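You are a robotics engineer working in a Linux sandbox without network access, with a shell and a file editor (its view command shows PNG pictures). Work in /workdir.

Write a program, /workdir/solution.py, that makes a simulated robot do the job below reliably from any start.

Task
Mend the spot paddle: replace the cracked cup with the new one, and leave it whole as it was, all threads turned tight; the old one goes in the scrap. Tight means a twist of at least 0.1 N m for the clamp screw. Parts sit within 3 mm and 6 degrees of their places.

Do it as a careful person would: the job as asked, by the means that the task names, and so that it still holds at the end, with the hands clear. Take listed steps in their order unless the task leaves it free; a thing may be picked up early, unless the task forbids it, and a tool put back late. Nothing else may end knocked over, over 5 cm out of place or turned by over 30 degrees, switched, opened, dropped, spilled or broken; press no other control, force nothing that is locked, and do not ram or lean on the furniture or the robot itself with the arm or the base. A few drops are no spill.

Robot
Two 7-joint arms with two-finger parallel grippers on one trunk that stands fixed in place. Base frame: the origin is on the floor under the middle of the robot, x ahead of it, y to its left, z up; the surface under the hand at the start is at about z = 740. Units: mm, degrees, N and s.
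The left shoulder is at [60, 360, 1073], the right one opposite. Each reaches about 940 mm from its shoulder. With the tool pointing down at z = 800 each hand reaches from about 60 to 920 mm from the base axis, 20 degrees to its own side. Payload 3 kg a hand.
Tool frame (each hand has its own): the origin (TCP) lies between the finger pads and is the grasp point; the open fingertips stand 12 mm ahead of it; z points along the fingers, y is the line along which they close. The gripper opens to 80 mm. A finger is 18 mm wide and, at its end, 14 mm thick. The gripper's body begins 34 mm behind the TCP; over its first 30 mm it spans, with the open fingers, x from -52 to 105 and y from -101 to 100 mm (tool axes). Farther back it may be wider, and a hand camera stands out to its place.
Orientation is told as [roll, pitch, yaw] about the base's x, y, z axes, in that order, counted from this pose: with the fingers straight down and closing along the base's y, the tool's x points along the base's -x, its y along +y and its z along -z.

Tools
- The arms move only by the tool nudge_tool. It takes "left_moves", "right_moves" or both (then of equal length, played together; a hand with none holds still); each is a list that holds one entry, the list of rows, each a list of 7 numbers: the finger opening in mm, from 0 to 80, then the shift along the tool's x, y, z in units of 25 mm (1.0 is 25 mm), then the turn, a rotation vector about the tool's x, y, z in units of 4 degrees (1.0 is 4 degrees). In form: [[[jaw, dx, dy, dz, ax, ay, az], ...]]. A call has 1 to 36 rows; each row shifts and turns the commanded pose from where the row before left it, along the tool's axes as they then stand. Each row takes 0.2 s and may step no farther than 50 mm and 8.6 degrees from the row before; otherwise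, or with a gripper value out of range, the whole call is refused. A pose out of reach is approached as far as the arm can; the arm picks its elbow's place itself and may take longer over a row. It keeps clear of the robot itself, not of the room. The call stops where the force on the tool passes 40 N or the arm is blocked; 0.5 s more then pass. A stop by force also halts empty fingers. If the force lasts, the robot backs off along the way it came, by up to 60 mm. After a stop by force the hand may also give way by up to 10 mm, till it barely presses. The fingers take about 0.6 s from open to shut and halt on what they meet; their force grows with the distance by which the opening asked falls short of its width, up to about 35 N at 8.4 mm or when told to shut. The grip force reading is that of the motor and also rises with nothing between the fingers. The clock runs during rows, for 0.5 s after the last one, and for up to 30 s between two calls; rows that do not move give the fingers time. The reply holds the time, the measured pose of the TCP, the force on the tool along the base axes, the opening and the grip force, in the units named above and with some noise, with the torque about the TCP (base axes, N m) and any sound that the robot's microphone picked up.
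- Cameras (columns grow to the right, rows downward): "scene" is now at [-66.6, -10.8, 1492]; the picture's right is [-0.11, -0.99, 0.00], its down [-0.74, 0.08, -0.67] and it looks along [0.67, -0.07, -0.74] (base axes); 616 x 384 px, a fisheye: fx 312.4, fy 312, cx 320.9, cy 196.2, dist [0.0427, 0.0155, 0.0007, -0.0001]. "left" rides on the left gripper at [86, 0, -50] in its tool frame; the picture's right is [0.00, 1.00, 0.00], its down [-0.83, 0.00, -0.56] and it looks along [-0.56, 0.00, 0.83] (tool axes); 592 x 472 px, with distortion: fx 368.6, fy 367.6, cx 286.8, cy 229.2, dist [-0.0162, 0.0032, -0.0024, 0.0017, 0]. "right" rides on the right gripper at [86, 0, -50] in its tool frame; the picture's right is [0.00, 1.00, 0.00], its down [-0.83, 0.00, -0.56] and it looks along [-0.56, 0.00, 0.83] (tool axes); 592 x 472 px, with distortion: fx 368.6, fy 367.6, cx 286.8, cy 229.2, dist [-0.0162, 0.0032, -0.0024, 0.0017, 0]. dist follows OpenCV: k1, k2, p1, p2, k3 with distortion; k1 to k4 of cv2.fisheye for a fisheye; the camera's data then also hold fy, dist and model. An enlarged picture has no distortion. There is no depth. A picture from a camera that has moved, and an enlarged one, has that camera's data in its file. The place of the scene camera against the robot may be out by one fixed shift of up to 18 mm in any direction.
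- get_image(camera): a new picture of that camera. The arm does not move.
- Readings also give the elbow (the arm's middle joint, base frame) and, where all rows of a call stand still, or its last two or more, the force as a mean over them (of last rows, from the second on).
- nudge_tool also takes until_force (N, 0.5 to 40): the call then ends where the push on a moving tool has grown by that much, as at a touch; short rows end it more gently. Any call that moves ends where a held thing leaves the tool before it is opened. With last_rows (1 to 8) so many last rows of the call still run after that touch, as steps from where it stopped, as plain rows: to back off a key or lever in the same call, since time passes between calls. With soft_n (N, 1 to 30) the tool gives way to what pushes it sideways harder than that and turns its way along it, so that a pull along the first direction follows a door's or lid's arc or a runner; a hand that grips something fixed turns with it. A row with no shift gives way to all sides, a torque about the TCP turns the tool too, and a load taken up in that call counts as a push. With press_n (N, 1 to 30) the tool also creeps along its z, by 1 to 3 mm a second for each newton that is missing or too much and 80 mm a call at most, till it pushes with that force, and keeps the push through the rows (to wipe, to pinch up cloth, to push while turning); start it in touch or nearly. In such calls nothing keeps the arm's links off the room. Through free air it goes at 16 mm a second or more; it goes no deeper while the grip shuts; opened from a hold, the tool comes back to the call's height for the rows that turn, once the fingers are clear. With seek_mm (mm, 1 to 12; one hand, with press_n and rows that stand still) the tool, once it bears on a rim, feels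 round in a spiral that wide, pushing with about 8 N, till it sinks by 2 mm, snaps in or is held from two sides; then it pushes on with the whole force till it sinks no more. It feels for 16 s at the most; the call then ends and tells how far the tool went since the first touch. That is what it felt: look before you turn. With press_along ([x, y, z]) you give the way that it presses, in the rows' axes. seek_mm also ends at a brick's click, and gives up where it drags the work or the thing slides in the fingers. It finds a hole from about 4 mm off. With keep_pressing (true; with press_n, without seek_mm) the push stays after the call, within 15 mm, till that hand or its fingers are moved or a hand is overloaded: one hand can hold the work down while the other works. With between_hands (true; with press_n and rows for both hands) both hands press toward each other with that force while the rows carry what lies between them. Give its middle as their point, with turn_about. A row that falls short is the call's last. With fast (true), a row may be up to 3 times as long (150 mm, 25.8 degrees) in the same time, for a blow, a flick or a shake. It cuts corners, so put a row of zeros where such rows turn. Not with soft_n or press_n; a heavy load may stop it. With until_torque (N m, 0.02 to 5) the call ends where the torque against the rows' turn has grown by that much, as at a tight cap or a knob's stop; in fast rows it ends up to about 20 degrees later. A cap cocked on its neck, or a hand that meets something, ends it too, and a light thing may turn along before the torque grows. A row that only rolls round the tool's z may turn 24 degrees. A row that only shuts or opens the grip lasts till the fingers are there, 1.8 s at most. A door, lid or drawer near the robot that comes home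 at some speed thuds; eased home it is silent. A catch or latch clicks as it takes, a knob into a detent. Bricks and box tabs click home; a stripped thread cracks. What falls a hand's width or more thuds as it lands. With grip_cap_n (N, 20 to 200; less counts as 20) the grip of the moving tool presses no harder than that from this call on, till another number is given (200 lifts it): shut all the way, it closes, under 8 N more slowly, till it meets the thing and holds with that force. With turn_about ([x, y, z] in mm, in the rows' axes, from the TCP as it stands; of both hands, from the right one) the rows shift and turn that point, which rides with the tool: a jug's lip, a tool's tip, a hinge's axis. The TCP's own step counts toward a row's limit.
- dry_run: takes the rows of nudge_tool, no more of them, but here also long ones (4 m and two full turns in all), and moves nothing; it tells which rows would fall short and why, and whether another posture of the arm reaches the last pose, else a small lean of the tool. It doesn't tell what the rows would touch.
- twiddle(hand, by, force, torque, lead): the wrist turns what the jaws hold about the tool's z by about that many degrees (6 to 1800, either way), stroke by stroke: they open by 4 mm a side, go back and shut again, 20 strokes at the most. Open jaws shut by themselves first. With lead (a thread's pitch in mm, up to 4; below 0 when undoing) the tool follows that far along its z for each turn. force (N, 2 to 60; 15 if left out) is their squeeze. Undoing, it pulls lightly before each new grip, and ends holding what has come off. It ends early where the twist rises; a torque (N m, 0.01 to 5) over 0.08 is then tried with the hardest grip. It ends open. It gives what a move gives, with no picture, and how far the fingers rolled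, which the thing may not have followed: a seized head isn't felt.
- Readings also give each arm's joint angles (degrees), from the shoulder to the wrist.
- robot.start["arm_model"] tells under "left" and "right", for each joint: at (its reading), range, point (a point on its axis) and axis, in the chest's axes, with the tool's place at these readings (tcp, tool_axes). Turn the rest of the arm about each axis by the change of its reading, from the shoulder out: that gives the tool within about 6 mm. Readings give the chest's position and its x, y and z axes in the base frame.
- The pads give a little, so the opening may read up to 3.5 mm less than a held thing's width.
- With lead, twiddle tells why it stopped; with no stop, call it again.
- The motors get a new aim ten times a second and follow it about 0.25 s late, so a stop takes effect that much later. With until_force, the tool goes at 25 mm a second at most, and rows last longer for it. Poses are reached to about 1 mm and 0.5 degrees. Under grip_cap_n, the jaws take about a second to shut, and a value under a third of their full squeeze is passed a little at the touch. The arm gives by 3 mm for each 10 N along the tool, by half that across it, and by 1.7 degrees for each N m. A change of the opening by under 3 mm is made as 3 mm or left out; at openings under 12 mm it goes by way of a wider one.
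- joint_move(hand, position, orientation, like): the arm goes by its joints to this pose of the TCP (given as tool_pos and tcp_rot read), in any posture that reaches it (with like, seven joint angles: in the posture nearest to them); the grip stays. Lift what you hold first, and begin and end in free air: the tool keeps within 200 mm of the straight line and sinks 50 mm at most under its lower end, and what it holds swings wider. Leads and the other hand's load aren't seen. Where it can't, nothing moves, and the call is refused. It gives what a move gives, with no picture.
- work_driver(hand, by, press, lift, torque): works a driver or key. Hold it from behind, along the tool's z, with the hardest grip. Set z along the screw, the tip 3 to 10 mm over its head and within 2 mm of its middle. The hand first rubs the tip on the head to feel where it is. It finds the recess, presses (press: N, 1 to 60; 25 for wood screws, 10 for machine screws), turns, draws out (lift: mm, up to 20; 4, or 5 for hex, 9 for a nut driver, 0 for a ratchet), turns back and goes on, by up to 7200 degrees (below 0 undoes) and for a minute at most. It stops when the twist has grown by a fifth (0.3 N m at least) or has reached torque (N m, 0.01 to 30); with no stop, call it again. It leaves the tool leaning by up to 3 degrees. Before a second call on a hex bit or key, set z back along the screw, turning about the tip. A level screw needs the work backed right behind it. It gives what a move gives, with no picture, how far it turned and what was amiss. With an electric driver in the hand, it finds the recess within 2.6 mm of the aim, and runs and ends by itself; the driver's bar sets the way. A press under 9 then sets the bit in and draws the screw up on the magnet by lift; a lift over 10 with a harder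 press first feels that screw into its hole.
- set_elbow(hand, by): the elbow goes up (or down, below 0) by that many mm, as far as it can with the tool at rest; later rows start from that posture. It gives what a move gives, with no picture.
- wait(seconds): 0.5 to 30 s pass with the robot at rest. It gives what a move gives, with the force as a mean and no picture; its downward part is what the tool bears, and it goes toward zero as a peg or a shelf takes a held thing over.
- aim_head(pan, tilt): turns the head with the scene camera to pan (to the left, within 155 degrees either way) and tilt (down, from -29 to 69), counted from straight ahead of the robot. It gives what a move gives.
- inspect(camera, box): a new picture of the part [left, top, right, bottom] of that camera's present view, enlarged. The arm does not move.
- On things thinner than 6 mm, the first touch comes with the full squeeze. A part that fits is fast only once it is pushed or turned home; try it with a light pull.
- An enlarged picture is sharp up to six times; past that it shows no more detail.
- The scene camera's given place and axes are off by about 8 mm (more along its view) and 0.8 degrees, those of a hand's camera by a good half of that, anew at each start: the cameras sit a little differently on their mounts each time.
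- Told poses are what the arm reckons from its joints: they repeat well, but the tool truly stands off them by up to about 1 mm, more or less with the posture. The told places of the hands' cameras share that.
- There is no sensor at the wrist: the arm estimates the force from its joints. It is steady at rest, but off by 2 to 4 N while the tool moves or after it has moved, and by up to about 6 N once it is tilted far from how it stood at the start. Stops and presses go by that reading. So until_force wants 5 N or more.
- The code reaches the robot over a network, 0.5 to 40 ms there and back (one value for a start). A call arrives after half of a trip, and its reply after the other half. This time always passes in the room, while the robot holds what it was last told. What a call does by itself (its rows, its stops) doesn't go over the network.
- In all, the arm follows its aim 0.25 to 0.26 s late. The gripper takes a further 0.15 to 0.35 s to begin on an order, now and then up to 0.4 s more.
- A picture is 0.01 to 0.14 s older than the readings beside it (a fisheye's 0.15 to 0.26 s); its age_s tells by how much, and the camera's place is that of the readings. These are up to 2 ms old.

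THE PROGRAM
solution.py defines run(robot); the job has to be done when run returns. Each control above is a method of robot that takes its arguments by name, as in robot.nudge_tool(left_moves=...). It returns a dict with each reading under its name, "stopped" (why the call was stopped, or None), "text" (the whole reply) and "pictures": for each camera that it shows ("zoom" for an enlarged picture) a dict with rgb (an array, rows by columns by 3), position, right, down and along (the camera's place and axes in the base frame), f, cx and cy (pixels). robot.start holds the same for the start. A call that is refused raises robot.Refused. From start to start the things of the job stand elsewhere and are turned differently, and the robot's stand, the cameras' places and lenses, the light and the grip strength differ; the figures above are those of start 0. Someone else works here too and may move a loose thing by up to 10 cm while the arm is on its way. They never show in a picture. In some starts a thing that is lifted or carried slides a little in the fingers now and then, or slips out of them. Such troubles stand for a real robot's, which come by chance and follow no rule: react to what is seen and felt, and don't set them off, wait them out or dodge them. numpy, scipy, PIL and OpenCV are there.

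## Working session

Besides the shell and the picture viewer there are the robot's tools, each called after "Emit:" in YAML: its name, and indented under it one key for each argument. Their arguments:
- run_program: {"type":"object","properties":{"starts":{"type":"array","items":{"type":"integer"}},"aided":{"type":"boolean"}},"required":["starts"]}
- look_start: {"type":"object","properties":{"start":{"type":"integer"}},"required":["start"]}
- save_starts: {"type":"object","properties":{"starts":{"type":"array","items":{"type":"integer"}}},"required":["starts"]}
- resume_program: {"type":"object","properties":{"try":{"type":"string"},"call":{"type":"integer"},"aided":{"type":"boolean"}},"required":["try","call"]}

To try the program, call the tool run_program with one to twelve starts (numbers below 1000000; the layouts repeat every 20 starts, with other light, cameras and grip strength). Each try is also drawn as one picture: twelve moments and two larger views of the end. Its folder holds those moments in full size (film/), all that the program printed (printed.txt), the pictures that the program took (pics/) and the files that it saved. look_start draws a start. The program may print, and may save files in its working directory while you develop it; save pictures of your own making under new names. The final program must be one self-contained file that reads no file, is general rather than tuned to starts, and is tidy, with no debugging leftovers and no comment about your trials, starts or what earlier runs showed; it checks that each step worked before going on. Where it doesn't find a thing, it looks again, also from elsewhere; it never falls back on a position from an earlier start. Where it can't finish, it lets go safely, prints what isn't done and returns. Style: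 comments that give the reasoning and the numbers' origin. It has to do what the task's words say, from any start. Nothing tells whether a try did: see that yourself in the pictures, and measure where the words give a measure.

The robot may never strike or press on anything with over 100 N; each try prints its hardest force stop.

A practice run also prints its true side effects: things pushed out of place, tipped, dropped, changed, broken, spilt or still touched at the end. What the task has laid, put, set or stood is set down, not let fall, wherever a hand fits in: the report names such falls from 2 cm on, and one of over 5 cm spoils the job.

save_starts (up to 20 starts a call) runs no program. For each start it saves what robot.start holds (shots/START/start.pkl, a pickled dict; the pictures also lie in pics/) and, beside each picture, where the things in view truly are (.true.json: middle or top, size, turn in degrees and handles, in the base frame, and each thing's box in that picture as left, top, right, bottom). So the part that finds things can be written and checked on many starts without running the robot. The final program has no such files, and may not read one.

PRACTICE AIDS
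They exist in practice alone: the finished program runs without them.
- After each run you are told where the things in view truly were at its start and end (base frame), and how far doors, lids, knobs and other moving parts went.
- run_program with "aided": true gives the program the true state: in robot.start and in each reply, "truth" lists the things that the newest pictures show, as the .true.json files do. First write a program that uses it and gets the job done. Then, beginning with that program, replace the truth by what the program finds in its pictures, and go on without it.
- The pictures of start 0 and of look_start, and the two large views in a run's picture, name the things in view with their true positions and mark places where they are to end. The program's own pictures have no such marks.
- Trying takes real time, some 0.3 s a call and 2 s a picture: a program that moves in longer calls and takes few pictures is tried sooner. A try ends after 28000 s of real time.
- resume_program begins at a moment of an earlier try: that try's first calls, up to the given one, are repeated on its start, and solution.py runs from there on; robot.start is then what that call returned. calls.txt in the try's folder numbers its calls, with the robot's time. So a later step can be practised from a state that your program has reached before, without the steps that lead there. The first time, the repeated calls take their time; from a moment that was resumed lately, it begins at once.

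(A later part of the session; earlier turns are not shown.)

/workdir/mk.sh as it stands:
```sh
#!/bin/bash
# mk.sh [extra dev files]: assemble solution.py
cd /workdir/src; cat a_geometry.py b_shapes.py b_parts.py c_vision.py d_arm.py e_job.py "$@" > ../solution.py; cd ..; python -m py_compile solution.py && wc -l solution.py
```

```bash
cd /workdir && ./mk.sh && awk 'length>135{print FILENAME": "FNR": "length}' solution.py; grep -n -i "truth\|open(\|pickle\|debug\|trial\|start [0-9]\|earlier\|TODO\|print(" solution.py; cat src/a_geometry.py src/b_shapes.py
```

```text
1526 solution.py
1228:        print(f"Trying again: {mishap}.")
1522:        print("The paddle is mended.")
1524:        print(f"Giving up: {reason}. Not done: {'; '.join(step[0] for step in steps)}.")
"""Mend the spot paddle: put the new cup in place of the cracked one.

Cover, screws, clamp bar and pad strip come off the carrier's two pins, the
cups are changed, and all goes back in reverse order.  The left hand moves the
flat parts and the new cup; the right one scraps the old cup and runs the screws
out and in with its finger tips.  These can't be trusted with 0.1 N m, so the
screwdriver does the tightening.  Things are found by laying their shapes over
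the hand cameras' pictures: before each grasp, in the hand, and after letting go.

Units are mm, degrees and N.  Poses are 4 x 4 matrices.
"""
from contextlib import suppress
from dataclasses import dataclass
from functools import lru_cache
from itertools import product

import cv2
import numpy as np
from scipy.optimize import least_squares
from scipy.spatial.transform import Rotation


class Mishap(Exception):
    """A step did not work, but may when tried again."""


class Trouble(Exception):
    """The job cannot go on."""


# ------------------------------------------------------------------ geometry

inv, norm = np.linalg.inv, np.linalg.norm
random = np.random.default_rng(0)
SAME, STILL = np.eye(4), np.zeros(6)
DOWN = np.diag([-1.0, 1.0, -1.0, 1.0])  # the tool at roll, pitch, yaw = 0


def nudge(v):
    """The pose of a shift v[:3] and a rotation vector v[3:], or a stack of them."""
    v = np.array(v, float)
    T = np.zeros(v.shape[:-1] + (4, 4))
    T[..., :3, :3] = Rotation.from_rotvec(v[..., 3:], degrees=True).as_matrix()
    T[..., :3, 3], T[..., 3, 3] = v[..., :3], 1
    return T


def as_nudge(T):
    return np.r_[T[:3, 3], Rotation.from_matrix(T[:3, :3]).as_rotvec(degrees=True)]


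def pose(x=0.0, y=0.0, z=0.0, yaw=0.0):
    return nudge([x, y, z, 0, 0, yaw])


def turn(x=0.0, y=0.0, z=0.0):
    return nudge([0, 0, 0, x, y, z])


def raised(T, dz):
    return pose(z=dz) @ T


def carry(T, points):
    return points @ T[:3, :3].T + T[:3, 3]


def heading(T):
    """The yaw, read from the y axis, which stays level when a tool pitches."""
    return np.degrees(np.arctan2(-T[0, 1], T[1, 1]))


def tilt(T):
    """The angle between the pose's z axis and the upright."""
    return np.degrees(np.arccos(np.clip(T[2, 2], -1, 1)))


def level(T):
    """The pose stood upright on the board."""
    return pose(*T[:2, 3], BOARD_TOP, heading(T))


def wrap(angle):
    return (angle + 180) % 360 - 180


def apart(A, B):
    """The distance and the angle between two poses."""
    v = as_nudge(inv(A) @ B)
    return norm(v[:3]), norm(v[3:])


# -------------------------------------------------------------------- shapes

class Shape:
    """What a thing shows and what it hides, in its own frame.

    A row of `edges` is a point, the edge's direction there, the normals of
    the two faces that meet in it, and 1 if it shows only as an outline.
    A row of `spots` is a point on a face, its normal and its colour.
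    `solids` are boxes, each a pose and three half sizes.
    """

    def __init__(self, edges=(), spots=(), solids=()):
        self.edges = np.reshape(edges, (-1, 13))
        self.spots = np.reshape(spots, (-1, 7))
        self.solids = list(solids)

    def __add__(self, other):
        return Shape(np.r_[self.edges, other.edges], np.r_[self.spots, other.spots], self.solids + other.solids)

    def at(self, T):
        def moved(rows):
            vectors = rows[:, :-1].reshape(-1, 3) @ T[:3, :3].T
            rows = np.c_[vectors.reshape(len(rows), rows.shape[1] - 1), rows[:, -1]]
            rows[:, :3] += T[:3, 3]
            return rows
        return Shape(moved(self.edges), moved(self.spots), [(T @ S, half) for S, half in self.solids])

    @property
    def points(self):
        return self.edges[:, :3]

    @property
    def middle(self):
        return (self.points.min(0) + self.points.max(0)) / 2

    def distances(self, points):
        """How far each point is outside the solids; below 0 inside."""
        return np.min([np.max(abs(carry(inv(S), points)) - half, axis=1) for S, half in self.solids], axis=0, initial=np.inf)

    def room(self, other):
        """The least gap between two shapes; below 0 where they overlap."""
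        return min(self.distances(other.points).min(initial=np.inf), other.distances(self.points).min())

    def outside(self):
        """The shape without what is buried in it."""
        def free(points, ways):
            return np.all([self.distances(points + reach * ways) > 0 for reach in (1.5, 4, 8, 12)], axis=0)
        return Shape(self.edges[free(self.points, self.edges[:, 6:9] + self.edges[:, 9:12])],
                     self.spots[free(self.spots[:, :3], self.spots[:, 3:6])], self.solids)


def union(shapes):
    return sum(shapes, Shape())


def spread(low, high, step):
    """Points about `step` apart that keep half a step off both ends."""
    count = max(2, round((high - low) / step))
    return low + (np.arange(count) + 0.5) * (high - low) / count


def box(x, y, z, colour=None, rounded=0.0, step=3.0):
    low, high = np.transpose([x, y, z]).astype(float)
    middle, half, axes = (low + high) / 2, (high - low) / 2, np.eye(3)
    # A rounded edge has no crease to see; three outlines stand in for it.
    sectors = np.radians([(0, 30), (30, 60), (60, 90)] if rounded else [(0, 90)])
    edges, spots = [], []
    for i, j, k in (0, 1, 2), (1, 2, 0), (2, 0, 1):
        for a, b in product((axes[j], -axes[j]), (axes[k], -axes[k])):
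            for first, last in sectors:
                n1, n2, out = (a * np.cos(t) + b * np.sin(t) for t in (first, last, (first + last) / 2))
                corner = middle + (a + b) * (half - rounded) + out * rounded
                edges += [np.r_[corner + axes[i] * s, axes[i], n1, n2, rounded > 0]
                          for s in spread(rounded - half[i], half[i] - rounded, step)]
        if colour is not None and min(half[j], half[k]) > 4:
            spots += [np.r_[middle + n * half + axes[j] * s + axes[k] * t, n, colour] for n in (axes[i], -axes[i])
                      for s in spread(-half[j], half[j], 3 * step) for t in spread(-half[k], half[k], 3 * step)]
    return Shape(edges, spots, [(pose(*middle), half - 0.2 * rounded)])


def tub(x, y, z, wall, colour, step=3.0):
    """A box that is open at the top."""
    outer = box(x, y, z, colour, step=step)
    (x0, x1), (y0, y1) = np.add([x, y], [wall, -wall])
    rim = box((x0, x1), (y0, y1), z, step=step).edges
    rim = rim[np.isclose(rim[:, 2], z[1])]
    rim[:, 6:12] = 0, 0, 1, 0, 0, 1
    sides = (x, y, (z[0], z[0] + wall)), ((x[0], x0), y, z), ((x1, x[1]), y, z), (x, (y[0], y0), z), (x, (y1, y[1]), z)
    outer.spots[outer.spots[:, 5] > 0, 2] = z[0] + wall  # from the lid to the floor
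    return Shape(np.r_[outer.edges, rim], outer.spots, [box(*side, step=99).solids[0] for side in sides])


def spokes(count):
    angles = np.arange(count) * 2 * np.pi / count
    return np.c_[np.cos(angles), np.sin(angles), 0 * angles]


def ring(x, y, z, radius, facing=1):
    """The rim of a hole in a face that looks up (or down)."""
    up = np.array([0, 0, facing])
    return Shape([np.r_[[x, y, z] + radius * out, np.cross(up, out), up, up, 0] for out in spokes(12)])


def rod(x, y, z, radius, step=2.0):
    """The outline of an upright cylinder."""
    rays = spokes(20)
    edges = [np.r_[[x, y, height] + radius * (a + b) / norm(a + b), 0, 0, 1, a, b, 1]
             for a, b in zip(rays, np.roll(rays, 1, 0)) for height in spread(*z, step)]
    return Shape(edges, solids=[(pose(x, y, np.mean(z)), np.array([0.75 * radius, 0.75 * radius, np.ptp(z) / 2]))])


def disc(x, y, z, radius, facing=1):
    """The rim of a cylinder's end."""
    up = np.array([0, 0, facing])
    return Shape([np.r_[[x, y, z] + radius * out, np.cross(up, out), up, out, 0] for out in spokes(20)])


def lathe(profile, step=3.0):
    """A round shape along the x axis, from rows of place, radius, and the colour from there on."""
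    along, rays = np.array([1, 0, 0]), np.roll(spokes(24), 1, axis=1)
    edges, spots, solids, before = [], [], [], None
    for (x0, r0, colour), (x1, r1, _) in zip(profile, profile[1:]):
        length = np.hypot(x1 - x0, r1 - r0)
        normals = ((x1 - x0) * rays - (r1 - r0) * along) / length
        for k, ray in enumerate(rays):
            out = (ray + rays[k - 1]) / norm(ray + rays[k - 1])
            first, way = x0 * along + r0 * out, (x1 - x0) * along + (r1 - r0) * out
            edges += [np.r_[first + t * way, way / length, normals[k], normals[k - 1], 1] for t in spread(0, 1, step / length)]
            if before:  # the joint is a line where the colour changes, else only an outline
                edges.append(np.r_[x0 * along + r0 * ray, np.cross(along, ray), before[0][k], normals[k], before[1] == colour])
            if k % 4 == 0 and min(length, r0) > 4:
                spots += [np.r_[first + t * way, normals[k], colour] for t in spread(0, 1, 3 * step / length)]
        solids.append((pose((x0 + x1) / 2), np.array([x1 - x0 + 1.4, 0.8 * (r0 + r1), 0.8 * (r0 + r1)]) / 2))
        before = normals, colour
    return Shape(edges, spots, solids)
```

```bash
cd /workdir && cat src/c_vision.py
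```

```text
# -------------------------------------------------------------------- vision

class View:
    """A picture without distortion, and the pose that it was taken from."""

    def __init__(self, picture, camera, hiding, cast):
        rgb = np.asarray(picture["rgb"], np.uint8)
        self.focal = np.array([picture["f"], picture.get("fy", picture["f"])])
        self.centre = np.array([picture["cx"], picture["cy"]])
        self.size = np.array(rgb.shape[1::-1])
        if picture.get("dist") is not None:
            K = np.r_[np.c_[np.diag(self.focal), self.centre], [[0, 0, 1]]]
            maps = cv2.initUndistortRectifyMap(K, np.array(picture["dist"]), None, K, tuple(self.size), cv2.CV_32FC1)
            rgb = cv2.remap(rgb, *maps, cv2.INTER_CUBIC, borderMode=cv2.BORDER_REPLICATE)
        self.rgb = cv2.GaussianBlur(rgb.astype(np.float32), (0, 0), 0.7)
        self.pose, self.hiding = camera, hiding  # the latter rides in front of the camera
        red, green, blue = np.moveaxis(np.log(self.rgb + 4), 2, 0)
        self.tints = np.dstack([red - green, blue - green, np.log(self.rgb.mean(2) + 4)]) - np.float32(cast)
        # Most of a picture is flat, so the median slope measures its grain.
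        self.grain = float(np.median(norm(np.gradient(self.rgb[::4], axis=1), axis=2)))

    def pixels(self, points, T=SAME):
        """Where points, given in the frame T, fall in the picture."""
        seen = carry(inv(self.pose) @ T, points)
        return seen[:, :2] / np.maximum(seen[:, 2:], 1) * self.focal + self.centre

    def rays(self, uv):
        """The way through each pixel, in the base frame, for 1 mm of depth."""
        return np.c_[(uv - self.centre) / self.focal, np.ones(len(uv))] @ self.pose[:3, :3].T

    def inside(self, uv):
        return np.all((uv > 4) & (uv < self.size - 5), axis=-1)

    def depths(self, uv, solids):
        """How deep in the picture each pixel meets the first solid."""
        rays, depths = self.rays(uv).T.astype(np.float32), np.full(len(uv), 5000.0)
        for S, half in solids + self.hiding.solids:
            eye, way = carry(inv(S), self.pose[:3, 3]), np.float32(S[:3, :3].T) @ rays + 1e-9
            # Solids are shrunk a little, or each would hide its own edges.
            a, b = (np.float32(side * (half - 0.7) - eye)[:, None] / way for side in (-1, 1))
            enter, leave = np.minimum(a, b).max(0), np.maximum(a, b).min(0)
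            depths = np.where((enter > 0) & (enter < leave), np.minimum(depths, enter), depths)
        return depths

    def shown(self, shape, T, around):
        """The part of a shape that this view can see."""
        eye = carry(inv(T), self.pose[:3, 3])[None]
        kept = []
        for rows, margin in (shape.edges, 0), (shape.spots, 1.5):  # a colour is not read right beside another thing
            solids = [(T @ S, half) for S, half in shape.solids] + [(S, half + margin) for S, half in around.solids]
            rows = rows[facing(rows, eye)[0]]
            uv, depth = self.pixels(rows[:, :3], T), carry(inv(self.pose) @ T, rows[:, :3])[:, 2]
            kept.append(rows[self.inside(uv) & (depth > 0) & (depth < self.depths(uv, solids) + 0.1)])
        return Shape(*kept)

    def tints_at(self, uv):
        u, v = uv.round().astype(int).T
        return self.tints[v, u]

    def match(self, edges, T, reach):
        """For each edge point the picture's likeliest edge within `reach` pixels.

        Gives its place, the direction across it, and a weight from 0 to 1.
        """
        uv = self.pixels(edges[:, :3], T)
        along = self.pixels(edges[:, :3] + 0.1 * edges[:, 3:6], T) - uv
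        along /= norm(along, axis=1, keepdims=True) + 1e-9
        across = along[:, ::-1] * [1, -1]
        if not len(uv):
            return uv, across, np.zeros(0)
        offsets = np.arange(-reach - 1, reach + 1.1, 0.5)
        lines = uv[:, None] + offsets[:, None] * across[:, None]
        profile = sum(cv2.remap(self.rgb, (lines + s * along[:, None]).astype(np.float32), None, cv2.INTER_CUBIC,
                                borderMode=cv2.BORDER_REPLICATE) for s in (-1.5, 0, 1.5)) / 3
        slope = norm(profile[:, 2:] - profile[:, :-2], axis=2)
        before, peak, after = slope[:, :-2], slope[:, 1:-1], slope[:, 2:]
        strength = (peak - 2 * self.grain).clip(0) * ((peak >= before) & (peak > after))
        strength /= strength + 3 * self.grain + 2
        best = np.arange(len(uv)), np.argmax(strength / (1 + 2 * (offsets[2:-2] / reach) ** 2), 1)
        between = (after - before)[best] / (2 * peak - before - after)[best].clip(1e-6) / 4
        return uv + (offsets[2:-2][best[1]] + between.clip(-0.3, 0.3))[:, None] * across, across, strength[best]


def facing(rows, eyes):
    """For each eye, which edge points or spots are turned its way."""
    def front(k):
        return eyes @ rows[:, k:k + 3].T > np.sum(rows[:, :3] * rows[:, k:k + 3], 1)
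    if rows.shape[1] == 7:
        return front(3)
    return np.where(rows[:, 12] > 0, front(6) != front(9), front(6) | front(9))


def likeness(tints, colour):
    """1 for the very colour, 0 at the edge of its range, -1 for another one."""
    colour = COLOURS[np.int_(colour)]
    return (1 - np.sum(((tints - colour[..., :3]) / colour[..., 3:]) ** 2, axis=-1)).clip(-1)


class Judge:
    """Weighs what one view says for or against many poses of a shape at once."""

    def __init__(self, view, shape, around, near=None):
        """With no pose `near`, faint edges don't count, nor those that the things around account for."""
        self.view = view
        if near is not None:
            shape = view.shown(shape, near, around)
        every = 1 + len(shape.edges) // (200 if near is not None else 500)
        self.edges, self.spots = (random.permutation(rows)[::every] for rows in (shape.edges, shape.spots))
        grid = np.mgrid[2:view.size[1] + 2:4, 2:view.size[0] + 2:4]
        self.depth = view.depths(grid[::-1].reshape(2, -1).T, around.solids).reshape(grid.shape[1:])
        dx, dy = (cv2.Sobel(view.rgb, cv2.CV_32F, *order) for order in ((1, 0), (0, 1)))
        # Sobel's kernel multiplies the slope by 8.  Soft shadows stay under 2.5 times the least slope that shows.
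        least = 8 * (1 + view.grain) * (2.5 if near is None else 1)
        self.lines = cv2.Canny(np.int16(dx), np.int16(dy), least, 2 * least, L2gradient=True)
        if near is None:
            known = view.shown(around, SAME, Shape()).edges
            ends = np.stack([view.pixels(known[:, :3] + s * known[:, 3:6]) for s in (-2, 2)], 1)
            cv2.polylines(self.lines, list(ends.round().astype(np.int32)), False, 0, 4)
        # For 8 directions, how far each pixel is from an edge that runs that way.
        runs = np.arctan2(2 * np.sum(dx * dy, 2), np.sum(dx * dx - dy * dy, 2)) / np.pi * 4 + 4
        self.distances = np.array([cv2.distanceTransform(np.uint8((self.lines == 0) | (abs((runs - k + 4) % 8 - 4) > 0.9)),
                                                         cv2.DIST_L2, 3) for k in range(8)])

    def cast(self, rows, C):
        """The rows seen at the poses C (camera frame): pose, row, place, pixel."""
        i, j = np.nonzero(facing(rows, -np.einsum("nij,ni->nj", C[:, :3, :3], C[:, :3, 3])))
        seen = (C[:, :3, :3] @ rows[:, :3].T)[i, :, j] + C[i, :3, 3]
        uv = (seen[:, :2] / seen[:, 2:].clip(1) * self.view.focal + self.view.centre + 0.5).astype(int)
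        keep = np.flatnonzero(self.view.inside(uv))
        keep = keep[seen[keep, 2] < self.depth[uv[keep, 1] // 4, uv[keep, 0] // 4] + 3]
        return i[keep], j[keep], seen[keep], uv[keep]

    def rate(self, poses, slack):
        """The evidence for each pose, if edges may be off by `slack` mm."""
        C = inv(self.view.pose) @ poses
        i, j, seen, uv = self.cast(self.edges, C)
        way = (C[:, :3, :3] @ self.edges[:, 3:6].T)[i, :, j]
        way = way[:, :2] * seen[:, 2:] - seen[:, :2] * way[:, 2:]
        runs = np.round(np.arctan2(way[:, 1], way[:, 0]) / np.pi * 8).astype(int) % 8
        off = self.distances[runs, uv[:, 1], uv[:, 0]] / (2 + slack * self.view.focal[0] / seen[:, 2])
        # Faint edges are often missed, so a miss weighs less than a hit; and
        # with much slack a hit says little.
        marks = np.bincount(i, (0.7 - off).clip(-0.3), len(poses)) / (1 + slack / 3)
        i, j, _, uv = self.cast(self.spots, C)
        return marks + np.bincount(i, likeness(self.view.tints_at(uv), self.spots[j, 6]), len(poses))


def scatter(poses, middle, doubt):
    """The poses, each moved at random by about `doubt`, along and about the base's axes."""
    moves = nudge(random.normal(size=(len(poses), 6)) * doubt)
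    centres = poses[:, :3, :3] @ middle + poses[:, :3, 3]
    moves[:, :3, 3] += centres - np.einsum("nij,nj->ni", moves[:, :3, :3], centres)
    return moves @ poses


def climb(judges, poses, middle, doubt, climbers):
    """Lets the best poses climb in ever smaller steps, ever fewer of them; best first."""
    doubt = np.array(doubt, float)
    poses = poses[:, None]
    for step in range(14):
        slack = doubt[:3].max()
        marks = np.concatenate([sum(judge.rate(some, slack) for judge in judges)
                                for some in np.array_split(poses.reshape(-1, 4, 4), 1 + poses.size // 8000)]).reshape(poses.shape[:2])
        order = np.argsort(-marks.max(1))
        best = poses[order, marks.argmax(1)[order]]
        # Of poses that are much the same only the best goes on, or one patch of clutter would draw them all.
        cells = np.c_[(best[:, :3, :3] @ middle + best[:, :3, 3]) / (2 * slack), best[:, :3, 1] * 20 / doubt[3:].max()].round()
        best = best[np.sort(np.unique(cells, axis=0, return_index=True)[1])][:max(4, int(climbers * 0.8 ** step))]
        poses = scatter(np.repeat(best, 16, 0), middle, doubt).reshape(-1, 16, 4, 4)
        poses[:, 0] = best
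        doubt *= 0.82
    return best


def adjust(sightings, p, doubt, around, reaches=(5, 3, 2, 1.5)):
    """Improves the numbers p till they lay the shapes' edges on the pictures' edges.

    `sightings` are (view, shape, function from p to the shape's pose);
    `doubt` tells how far from 0 each number may well be.
    """
    prior = np.diag(np.array(doubt, float) ** -2)
    shown = [view.shown(shape, where(p), around).edges for view, shape, where in sightings]
    for reach in reaches:
        errors, slopes, weights = [], [], []
        for (view, _, where), edges in zip(sightings, shown):
            found, across, weight = view.match(edges, where(p), reach)
            off = [np.sum((view.pixels(edges[:, :3], where(q)) - found) * across, 1) for q in (p, *(p + 0.01 * np.eye(len(p))))]
            errors.append(off[0])
            slopes.append((np.transpose(off[1:]) - off[0][:, None]) / 0.01)
            weights.append(weight)
        error, slope, weight = map(np.concatenate, (errors, slopes, weights))
        step = np.zeros(len(p))
        for _ in range(4):
            # Stray matches fade out.  Neighbouring points err alike, so each
            # counts as if it were good to 1.5 pixels only.
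            trust = weight / (1 + ((error + slope @ step) / (0.3 * reach)) ** 2) ** 2 / 1.5 ** 2
            step = -np.linalg.solve(slope.T * trust @ slope + prior, slope.T * trust @ error + prior @ p)
        p = p + step
    return p


def support(shape, T, views, around):
    """The shares of the edges and of the colours that are seen where they should be."""
    edges, colours = [], []
    for view in views:
        shown = view.shown(shape, T, around)
        found, _, weight = view.match(shown.edges, T, 2)
        edges += list((norm(found - view.pixels(shown.points, T), axis=1) < 1.2) & (weight > 0.1))
        colours += list(likeness(view.tints_at(view.pixels(shown.spots[:, :3], T)), shown.spots[:, 6]) > 0)
    # A top face that would lie inside something else speaks against the pose, though it isn't seen.
    tops = shape.spots[shape.spots[:, 3:6] @ T[2, :3] > 0.5]
    colours += [False] * np.sum(around.distances(carry(T, tops[:, :3] - tops[:, 3:6])) < 0)
    # A glimpse of a few points proves nothing.
    return sum(edges) / max(len(edges), 25), (sum(colours) + 3) / (len(colours) + 3)


def refine(shape, T, views, doubt, around, pivot=None):
    """The pose near T that suits the views best.

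    `doubt` is along the base's axes and about them, through `pivot` or the shape's middle.
    """
    pivot = carry(T, shape.middle) if pivot is None else pivot
    centre, starts = pose(*pivot), [STILL]

    def where(p):
        return centre @ nudge(p) @ inv(centre) @ T
    if max(doubt[:3]) > 1:
        judges = [Judge(view, shape, around, T) for view in views]
        found = climb(judges, where(random.normal(size=(200, 6)) * doubt), shape.middle, np.multiply(doubt, 0.5), 12)
        starts += [as_nudge(inv(centre) @ best @ inv(T) @ centre) for best in found]
    # Walls show two edges 3 mm apart, so only a close look tells the right start from its neighbour.
    found = [where(adjust([(view, shape, where) for view in views], p, doubt, around)) for p in starts]
    return max(found, key=lambda T: support(shape, T, views, around)[0])


def guesses(judge, shape, colour, attitudes, centre, radius, count):
    """Poses that put a spot of the shape on a pixel of its colour near an unexplained edge."""
    view = judge.view
    v, u = np.nonzero((likeness(view.tints, colour) > 0.2) & (judge.distances.min(0) < 6))
    rays = view.rays(np.c_[u, v])
    points = view.pose[:3, 3] + rays * judge.depth[v // 4, u // 4, None]
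    near = np.flatnonzero((norm(points[:, :2] - centre[:2], axis=1) < radius) & (points[:, 2] < BOARD_TOP + 80))
    if not len(near):
        return np.zeros((0, 4, 4))
    near, spins = random.choice(near, count), np.zeros((count, 6))
    spins[:, 5] = random.uniform(0, 360, count)
    poses = nudge(spins) @ attitudes[random.integers(len(attitudes), size=count)]
    spots = shape.spots[shape.spots[:, 6] == colour]
    upper = np.argmax((poses[:, 2, :3] @ spots[:, 3:6].T > 0.5) + random.random((count, len(spots))), axis=1)
    spots = np.einsum("nij,nj->ni", poses[:, :3, :3], spots[upper, :3])
    # The shape's lowest point is as high as what the pixel would show without it.
    heights = spots[:, 2] - np.min(poses[:, 2, :3] @ shape.points[::7].T, axis=1)
    poses[:, :3, 3] = points[near] + rays[near] * (heights / rays[near, 2])[:, None] - spots
    return poses


def search(shape, attitudes, views, around, centre, radius, flat):
    """The likeliest pose within `radius` of a point, or None.

    The shape lies in about one of the `attitudes`; `flat` tells that it can't lean on anything.
    """
    judges = [Judge(view, shape.outside(), around) for view in views]
    cases = list(product(judges, set(judges[0].spots[:, 6])))
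    poses = np.concatenate([guesses(judge, shape, colour, np.array(attitudes), centre, radius, 24000 // len(cases))
                            for judge, colour in cases])
    if not len(poses):
        return None
    size = np.ptp(shape.points, axis=0).max() / 16
    rise, lean = (0.7, 0.3) if flat else (size / 2, 4)
    found = climb(judges, poses, shape.middle, [size, size, rise, lean, lean, 8], 300)
    found = [refine(shape, T, views, [1, 1, 1, lean, lean, 2], around) for T in found]
    # A pose that is sunk into something else has only borrowed its edges.
    found = [T for T in found if np.mean(around.distances(carry(T, shape.points)) < -2.5) < 0.1]
    return max(found, key=lambda T: sum(judge.rate(T[None], 0)[0] for judge in judges), default=None)
```

```bash
cd /workdir && cp solution.py old/final_c.py && md5sum solution.py && ls runs | sed 's/.*start//' | sort -n | uniq | awk '$1>=400' | tr '\n' ' '
```

```text
042c8d000c1022e0c9f4a56f5c7e48c0  solution.py
401 404 405 410 
```

Emit:
run_program:
  starts: [520,521,522,523,525,527,530,533,535,536,538,539]
  aided: false

```text
start 520: the program ran to its end; ended at 1040 s after 516 calls; force stops 0; side effects: none; picture: runs/057_start520/film.png
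truly, at the start (base frame, mm): new cup middle [595.0, 250.0, 765.0], turned -90.0 degrees; rubber pad strip middle [455.0, 50.0, 794.0], turned -90.0 degrees; clamp bar middle [455.0, 50.0, 801.0], turned -90.0 degrees; screw cover middle [455.0, 50.0, 813.0], turned -90.0 degrees; cracked cup middle [414.0, 50.0, 783.0], turned -90.0 degrees; scrap top [575.0, -90.0, 752.0], turned -90.0 degrees; red scrap tray middle [575.0, -90.0, 760.0], turned -90.0 degrees; paddle carrier middle [427.0, 50.0, 780.0], turned -90.0 degrees; spot paddle board middle [485.0, 50.0, 756.0], turned -90.0 degrees; cross screwdriver middle [435.0, -208.0, 763.0], turned 0.0 degrees; spot paddle leaflet middle [786.0, 60.0, 873.0], turned -86.0 degrees
truly, at the end (base frame, mm): new cup middle [414.0, 49.0, 783.0], turned -89.0 degrees; rubber pad strip middle [454.0, 50.0, 794.0], turned -90.0 degrees; clamp bar middle [454.0, 50.0, 801.0], turned -90.0 degrees; clamp screw middle [454.0, 14.0, 796.0], turned 96.0 degrees; screw cover middle [454.0, 50.0, 813.0], turned -90.0 degrees; cracked cup middle [576.0, -90.0, 769.0], turned -180.0 degrees; scrap top [575.0, -90.0, 752.0], turned -90.0 degrees; sponge middle [640.0, 820.0, 820.0]; disinfectant spray middle [630.0, 967.0, 917.0], turned 0.0 degrees
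truly, parts that move: disinfectant spray trigger turns from 0 (shut) to 22 (open) degrees: -0 at the start, -0 to -0 on the way, -0 at the end
The paddle is mended.

start 521: the program ran to its end; ended at 1076 s after 534 calls; force stops 0; side effects: none; picture: runs/057_start521/film.png
truly, at the start (base frame, mm): new cup middle [629.0, -31.0, 765.0], turned 11.0 degrees; clamp bar middle [505.0, -50.0, 801.0], turned -90.0 degrees; screw cover middle [505.0, -50.0, 813.0], turned -90.0 degrees; cracked cup middle [464.0, -50.0, 783.0], turned -90.0 degrees; scrap top [625.0, -190.0, 752.0], turned -90.0 degrees; cross screwdriver middle [485.0, -308.0, 763.0], turned 0.0 degrees; spot paddle leaflet middle [836.0, -3.0, 873.0], turned -94.0 degrees; red scrap tray middle [625.0, -190.0, 760.0], turned -90.0 degrees; spot paddle board middle [535.0, -50.0, 756.0], turned -90.0 degrees; paddle carrier middle [477.0, -50.0, 780.0], turned -90.0 degrees; yellow sorting bin middle [1000.0, 345.0, 767.0], turned -90.0 degrees
truly, at the end (base frame, mm): new cup middle [464.0, -50.0, 783.0], turned -90.0 degrees; rubber pad strip middle [504.0, -50.0, 794.0], turned -90.0 degrees; clamp bar middle [504.0, -50.0, 801.0], turned -89.0 degrees; clamp screw middle [504.0, -86.0, 796.0], turned 82.0 degrees; screw cover middle [504.0, -50.0, 813.0], turned -90.0 degrees; cracked cup middle [625.0, -190.0, 769.0], turned 180.0 degrees; scrap top [625.0, -190.0, 752.0], turned -90.0 degrees; sponge middle [690.0, 720.0, 820.0]; disinfectant spray middle [680.0, 867.0, 917.0], turned 0.0 degrees; cross screwdriver middle [486.0, -307.0, 763.0], turned -1.0 degrees
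The paddle is mended.

start 522: the program ran to its end; ended at 1117 s after 554 calls; force stops 0; side effects: none; picture: runs/057_start522/film.png
truly, at the start (base frame, mm): new cup middle [695.0, 250.0, 765.0], turned -90.0 degrees; rubber pad strip middle [555.0, 50.0, 794.0], turned -90.0 degrees; clamp bar middle [555.0, 50.0, 801.0], turned -90.0 degrees; screw cover middle [555.0, 50.0, 813.0], turned -90.0 degrees; cracked cup middle [514.0, 50.0, 783.0], turned -90.0 degrees; scrap top [675.0, -90.0, 752.0], turned -90.0 degrees; cross screwdriver middle [535.0, -208.0, 763.0], turned 0.0 degrees; red scrap tray middle [675.0, -90.0, 760.0], turned -90.0 degrees; paddle carrier middle [527.0, 50.0, 780.0], turned -90.0 degrees; spot paddle board middle [585.0, 50.0, 756.0], turned -90.0 degrees; spot paddle leaflet middle [881.0, 18.0, 873.0], turned -87.0 degrees
truly, at the end (base frame, mm): new cup middle [514.0, 49.0, 783.0], turned -90.0 degrees; rubber pad strip middle [555.0, 50.0, 794.0], turned -91.0 degrees; clamp bar middle [555.0, 50.0, 801.0], turned -91.0 degrees; clamp screw middle [555.0, 14.0, 796.0], turned 100.0 degrees; screw cover middle [555.0, 50.0, 813.0], turned -90.0 degrees; cracked cup middle [676.0, -90.0, 769.0], turned -90.0 degrees; scrap top [675.0, -90.0, 752.0], turned -90.0 degrees; sponge middle [740.0, 820.0, 820.0]
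Trying again: the clamp bar slipped out of the fingers.
The paddle is mended.

start 523: the program ran to its end; ended at 1118 s after 541 calls; force stops 0; side effects: none; picture: runs/057_start523/film.png
truly, at the start (base frame, mm): new cup middle [523.0, 139.0, 765.0], turned -83.0 degrees; rubber pad strip middle [405.0, 0.0, 794.0], turned -90.0 degrees; clamp bar middle [405.0, 0.0, 801.0], turned -90.0 degrees; screw cover middle [405.0, 0.0, 813.0], turned -90.0 degrees; cracked cup middle [364.0, 0.0, 783.0], turned -90.0 degrees; scrap top [525.0, -140.0, 752.0], turned -90.0 degrees; red scrap tray middle [525.0, -140.0, 760.0], turned -90.0 degrees; cross screwdriver middle [385.0, -258.0, 763.0], turned 0.0 degrees; spot paddle leaflet middle [745.0, -25.0, 873.0], turned -85.0 degrees; spot paddle board middle [435.0, 0.0, 756.0], turned -90.0 degrees; paddle carrier middle [377.0, 0.0, 780.0], turned -90.0 degrees
truly, at the end (base frame, mm): new cup middle [364.0, -1.0, 783.0], turned -90.0 degrees; rubber pad strip middle [405.0, -1.0, 794.0], turned -89.0 degrees; clamp bar middle [405.0, 0.0, 801.0], turned -90.0 degrees; clamp screw middle [405.0, -36.0, 796.0], turned 91.0 degrees; screw cover middle [405.0, 0.0, 813.0], turned -90.0 degrees; cracked cup middle [525.0, -139.0, 769.0], turned 90.0 degrees; scrap top [525.0, -140.0, 752.0], turned -90.0 degrees; sponge middle [590.0, 770.0, 820.0]; disinfectant spray middle [580.0, 917.0, 917.0], turned 0.0 degrees
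truly, parts that move: disinfectant spray trigger turns from 0 (shut) to 22 (open) degrees: -0 at the start, -0 to -0 on the way, -0 at the end
The paddle is mended.

start 525: the program ran to its end; ended at 1045 s after 502 calls; force stops 0; side effects: none; picture: runs/057_start525/film.png
truly, at the start (base frame, mm): new cup middle [485.0, 229.0, 765.0], turned -173.0 degrees; clamp bar middle [405.0, -50.0, 801.0], turned -90.0 degrees; screw cover middle [405.0, -50.0, 813.0], turned -90.0 degrees; cracked cup middle [364.0, -50.0, 783.0], turned -90.0 degrees; scrap top [525.0, -190.0, 752.0], turned -90.0 degrees; red scrap tray middle [525.0, -190.0, 760.0], turned -90.0 degrees; spot paddle leaflet middle [726.0, 7.0, 873.0], turned -92.0 degrees; cross screwdriver middle [385.0, -308.0, 763.0], turned 0.0 degrees; spot paddle board middle [435.0, -50.0, 756.0], turned -90.0 degrees; paddle carrier middle [377.0, -50.0, 780.0], turned -90.0 degrees; yellow sorting bin middle [900.0, 345.0, 767.0], turned -90.0 degrees
truly, at the end (base frame, mm): new cup middle [364.0, -52.0, 783.0], turned -89.0 degrees; rubber pad strip middle [404.0, -51.0, 794.0], turned -89.0 degrees; clamp bar middle [404.0, -51.0, 801.0], turned -89.0 degrees; clamp screw middle [405.0, -15.0, 796.0], turned 61.0 degrees; clamp screw middle [404.0, -87.0, 796.0], turned 162.0 degrees; screw cover middle [404.0, -51.0, 813.0], turned -89.0 degrees; cracked cup middle [524.0, -191.0, 769.0], turned 90.0 degrees; scrap top [525.0, -190.0, 752.0], turned -90.0 degrees; sponge middle [590.0, 720.0, 820.0]; disinfectant spray middle [580.0, 867.0, 917.0], turned 0.0 degrees; cross screwdriver middle [388.0, -306.0, 763.0], turned -1.0 degrees
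truly, parts that move: disinfectant spray trigger turns from 0 (shut) to 22 (open) degrees: -0 at the start, -0 to -0 on the way, -0 at the end
The paddle is mended.

start 527: the program ran to its end; ended at 1103 s after 554 calls; force stops 0; side effects: none; picture: runs/057_start527/film.png
truly, at the start (base frame, mm): new cup middle [591.0, 112.0, 765.0], turned 88.0 degrees; rubber pad strip middle [455.0, 0.0, 794.0], turned -90.0 degrees; clamp bar middle [455.0, 0.0, 801.0], turned -90.0 degrees; screw cover middle [455.0, 0.0, 813.0], turned -90.0 degrees; cracked cup middle [414.0, 0.0, 783.0], turned -90.0 degrees; scrap top [575.0, -140.0, 752.0], turned -90.0 degrees; red scrap tray middle [575.0, -140.0, 760.0], turned -90.0 degrees; cross screwdriver middle [435.0, -258.0, 763.0], turned 0.0 degrees; spot paddle leaflet middle [824.0, -36.0, 873.0], turned -87.0 degrees; spot paddle board middle [485.0, 0.0, 756.0], turned -90.0 degrees; paddle carrier middle [427.0, 0.0, 780.0], turned -90.0 degrees; grey sorting bin middle [950.0, -395.0, 767.0], turned -90.0 degrees
truly, at the end (base frame, mm): new cup middle [413.0, 1.0, 783.0], turned -90.0 degrees; rubber pad strip middle [453.0, 1.0, 794.0], turned -90.0 degrees; clamp bar middle [454.0, 1.0, 801.0], turned -90.0 degrees; clamp screw middle [453.0, -36.0, 796.0], turned 90.0 degrees; screw cover middle [454.0, 0.0, 813.0], turned -90.0 degrees; cracked cup middle [576.0, -140.0, 769.0], turned -180.0 degrees; scrap top [575.0, -140.0, 752.0], turned -90.0 degrees; sponge middle [640.0, 770.0, 820.0]; disinfectant spray middle [630.0, 917.0, 917.0], turned 0.0 degrees
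truly, parts that move: disinfectant spray trigger turns from 0 (shut) to 22 (open) degrees: -0 at the start, -0 to -0 on the way, -0 at the end
The paddle is mended.

start 530: the program ran to its end; ended at 1076 s after 527 calls; force stops 0; side effects: none; picture: runs/057_start530/film.png
truly, at the start (base frame, mm): new cup middle [563.0, 223.0, 765.0], turned 171.0 degrees; clamp bar middle [405.0, -50.0, 801.0], turned -90.0 degrees; screw cover middle [405.0, -50.0, 813.0], turned -90.0 degrees; cracked cup middle [364.0, -50.0, 783.0], turned -90.0 degrees; scrap top [525.0, -190.0, 752.0], turned -90.0 degrees; red scrap tray middle [525.0, -190.0, 760.0], turned -90.0 degrees; spot paddle leaflet middle [756.0, -105.0, 873.0], turned -82.0 degrees; cross screwdriver middle [385.0, -308.0, 763.0], turned 0.0 degrees; spot paddle board middle [435.0, -50.0, 756.0], turned -90.0 degrees; paddle carrier middle [377.0, -50.0, 780.0], turned -90.0 degrees
truly, at the end (base frame, mm): new cup middle [364.0, -51.0, 783.0], turned -91.0 degrees; rubber pad strip middle [404.0, -51.0, 794.0], turned -91.0 degrees; clamp bar middle [404.0, -51.0, 801.0], turned -91.0 degrees; clamp screw middle [404.0, -87.0, 796.0], turned 135.0 degrees; screw cover middle [405.0, -51.0, 813.0], turned -91.0 degrees; cracked cup middle [526.0, -191.0, 769.0], turned 180.0 degrees; scrap top [525.0, -190.0, 752.0], turned -90.0 degrees; sponge middle [590.0, 720.0, 820.0]; disinfectant spray middle [580.0, 867.0, 917.0], turned 0.0 degrees; cross screwdriver middle [387.0, -306.0, 763.0], turned -1.0 degrees
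truly, parts that move: disinfectant spray trigger turns from 0 (shut) to 22 (open) degrees: -0 at the start, -0 to -0 on the way, -0 at the end
The paddle is mended.

start 533: the program ran to its end; ended at 1070 s after 522 calls; force stops 0; side effects: none; picture: runs/057_start533/film.png
truly, at the start (base frame, mm): new cup middle [587.0, 167.0, 765.0], turned -164.0 degrees; rubber pad strip middle [455.0, -50.0, 794.0], turned -90.0 degrees; clamp bar middle [455.0, -50.0, 801.0], turned -90.0 degrees; screw cover middle [455.0, -50.0, 813.0], turned -90.0 degrees; cracked cup middle [414.0, -50.0, 783.0], turned -90.0 degrees; scrap top [575.0, -190.0, 752.0], turned -90.0 degrees; red scrap tray middle [575.0, -190.0, 760.0], turned -90.0 degrees; cross screwdriver middle [435.0, -308.0, 763.0], turned 0.0 degrees; spot paddle leaflet middle [810.0, -92.0, 873.0], turned -89.0 degrees; paddle carrier middle [427.0, -50.0, 780.0], turned -90.0 degrees; spot paddle board middle [485.0, -50.0, 756.0], turned -90.0 degrees
truly, at the end (base frame, mm): new cup middle [415.0, -51.0, 783.0], turned -89.0 degrees; rubber pad strip middle [456.0, -50.0, 794.0], turned -89.0 degrees; clamp bar middle [456.0, -50.0, 801.0], turned -89.0 degrees; clamp screw middle [455.0, -86.0, 796.0], turned 91.0 degrees; screw cover middle [456.0, -50.0, 813.0], turned -90.0 degrees; cracked cup middle [576.0, -190.0, 769.0], turned -90.0 degrees; scrap top [575.0, -190.0, 752.0], turned -90.0 degrees; sponge middle [640.0, 720.0, 820.0]; cross screwdriver middle [438.0, -306.0, 763.0], turned -1.0 degrees
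truly, parts that move: disinfectant spray trigger turns from 0 (shut) to 22 (open) degrees: -0 at the start, -0 to -0 on the way, -0 at the end
The paddle is mended.

start 535: the program ran to its end; ended at 1062 s after 519 calls; force stops 1, the hardest at 40 N; side effects: none; picture: runs/057_start535/film.png
truly, at the start (base frame, mm): new cup middle [642.0, 149.0, 765.0], turned -21.0 degrees; rubber pad strip middle [505.0, 50.0, 794.0], turned -90.0 degrees; clamp bar middle [505.0, 50.0, 801.0], turned -90.0 degrees; screw cover middle [505.0, 50.0, 813.0], turned -90.0 degrees; cracked cup middle [464.0, 50.0, 783.0], turned -90.0 degrees; scrap top [625.0, -90.0, 752.0], turned -90.0 degrees; red scrap tray middle [625.0, -90.0, 760.0], turned -90.0 degrees; cross screwdriver middle [485.0, -208.0, 763.0], turned 0.0 degrees; paddle carrier middle [477.0, 50.0, 780.0], turned -90.0 degrees; spot paddle board middle [535.0, 50.0, 756.0], turned -90.0 degrees; spot paddle leaflet middle [832.0, 25.0, 873.0], turned -93.0 degrees
truly, at the end (base frame, mm): new cup middle [466.0, 49.0, 783.0], turned -89.0 degrees; rubber pad strip middle [506.0, 50.0, 794.0], turned -89.0 degrees; clamp bar middle [506.0, 50.0, 801.0], turned -89.0 degrees; clamp screw middle [507.0, 14.0, 796.0], turned 39.0 degrees; screw cover middle [507.0, 50.0, 813.0], turned -90.0 degrees; cracked cup middle [625.0, -90.0, 769.0], turned 90.0 degrees; scrap top [625.0, -90.0, 752.0], turned -90.0 degrees; sponge middle [690.0, 820.0, 820.0]
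The paddle is mended.

start 536: the program ran to its end; ended at 1122 s after 551 calls; force stops 0; side effects: none; picture: runs/057_start536/film.png
truly, at the start (base frame, mm): new cup middle [528.0, 50.0, 765.0], turned -15.0 degrees; clamp bar middle [405.0, -50.0, 801.0], turned -90.0 degrees; screw cover middle [405.0, -50.0, 813.0], turned -90.0 degrees; cracked cup middle [364.0, -50.0, 783.0], turned -90.0 degrees; scrap top [525.0, -190.0, 752.0], turned -90.0 degrees; red scrap tray middle [525.0, -190.0, 760.0], turned -90.0 degrees; cross screwdriver middle [385.0, -308.0, 763.0], turned 0.0 degrees; spot paddle leaflet middle [749.0, -68.0, 873.0], turned -84.0 degrees; spot paddle board middle [435.0, -50.0, 756.0], turned -90.0 degrees; paddle carrier middle [377.0, -50.0, 780.0], turned -90.0 degrees; yellow sorting bin middle [900.0, 345.0, 767.0], turned -90.0 degrees
truly, at the end (base frame, mm): new cup middle [363.0, -49.0, 783.0], turned -89.0 degrees; rubber pad strip middle [404.0, -49.0, 794.0], turned -89.0 degrees; clamp bar middle [404.0, -49.0, 801.0], turned -88.0 degrees; clamp screw middle [404.0, -85.0, 796.0], turned 112.0 degrees; screw cover middle [404.0, -49.0, 813.0], turned -89.0 degrees; cracked cup middle [524.0, -188.0, 769.0], turned 0.0 degrees; scrap top [525.0, -190.0, 752.0], turned -90.0 degrees; sponge middle [590.0, 720.0, 820.0]; disinfectant spray middle [580.0, 867.0, 917.0], turned 0.0 degrees; cross screwdriver middle [388.0, -304.0, 763.0], turned -1.0 degrees
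Trying again: the screw cover slipped out of the fingers.
The paddle is mended.

start 538: the program ran to its end; ended at 1097 s after 535 calls; force stops 0; side effects: none; picture: runs/057_start538/film.png
truly, at the start (base frame, mm): new cup middle [535.0, 109.0, 765.0], turned 159.0 degrees; rubber pad strip middle [405.0, 50.0, 794.0], turned -90.0 degrees; clamp bar middle [405.0, 50.0, 801.0], turned -90.0 degrees; screw cover middle [405.0, 50.0, 813.0], turned -90.0 degrees; cracked cup middle [364.0, 50.0, 783.0], turned -90.0 degrees; scrap top [525.0, -90.0, 752.0], turned -90.0 degrees; red scrap tray middle [525.0, -90.0, 760.0], turned -90.0 degrees; paddle carrier middle [377.0, 50.0, 780.0], turned -90.0 degrees; cross screwdriver middle [385.0, -208.0, 763.0], turned 0.0 degrees; spot paddle board middle [435.0, 50.0, 756.0], turned -90.0 degrees; spot paddle leaflet middle [728.0, 102.0, 873.0], turned -92.0 degrees
truly, at the end (base frame, mm): new cup middle [364.0, 49.0, 783.0], turned -90.0 degrees; rubber pad strip middle [404.0, 49.0, 794.0], turned -90.0 degrees; clamp bar middle [404.0, 49.0, 801.0], turned -89.0 degrees; clamp screw middle [404.0, 13.0, 796.0], turned 132.0 degrees; screw cover middle [404.0, 49.0, 813.0], turned -90.0 degrees; cracked cup middle [525.0, -90.0, 769.0], turned -90.0 degrees; scrap top [525.0, -90.0, 752.0], turned -90.0 degrees; sponge middle [590.0, 820.0, 820.0]; disinfectant spray middle [580.0, 967.0, 917.0], turned 0.0 degrees
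truly, parts that move: disinfectant spray trigger turns from 0 (shut) to 22 (open) degrees: -0 at the start, -0 to -0 on the way, -0 at the end
The paddle is mended.

start 539: the program ran to its end; ended at 1101 s after 534 calls; force stops 0; side effects: none; picture: runs/057_start539/film.png
truly, at the start (base frame, mm): new cup middle [640.0, 1.0, 765.0], turned -8.0 degrees; rubber pad strip middle [505.0, -50.0, 794.0], turned -90.0 degrees; clamp bar middle [505.0, -50.0, 801.0], turned -90.0 degrees; screw cover middle [505.0, -50.0, 813.0], turned -90.0 degrees; cracked cup middle [465.0, -50.0, 783.0], turned -90.0 degrees; scrap top [625.0, -190.0, 752.0], turned -90.0 degrees; paddle carrier middle [477.0, -50.0, 780.0], turned -90.0 degrees; spot paddle board middle [535.0, -50.0, 756.0], turned -90.0 degrees; cross screwdriver middle [485.0, -308.0, 763.0], turned 0.0 degrees; red scrap tray middle [625.0, -190.0, 760.0], turned -90.0 degrees; spot paddle leaflet middle [862.0, -98.0, 873.0], turned -89.0 degrees
truly, at the end (base frame, mm): new cup middle [467.0, -50.0, 783.0], turned -89.0 degrees; rubber pad strip middle [508.0, -49.0, 794.0], turned -90.0 degrees; clamp bar middle [508.0, -49.0, 801.0], turned -89.0 degrees; clamp screw middle [508.0, -86.0, 796.0], turned 121.0 degrees; screw cover middle [508.0, -50.0, 813.0], turned -90.0 degrees; cracked cup middle [625.0, -190.0, 769.0], turned 180.0 degrees; scrap top [626.0, -190.0, 752.0], turned -90.0 degrees; sponge middle [690.0, 720.0, 820.0]; disinfectant spray middle [680.0, 867.0, 917.0], turned 0.0 degrees; cross screwdriver middle [490.0, -306.0, 763.0], turned -1.0 degrees
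truly, parts that move: disinfectant spray trigger turns from 0 (shut) to 22 (open) degrees: -0 at the start, -0 to -0 on the way, -0 at the end
The paddle is mended.
```

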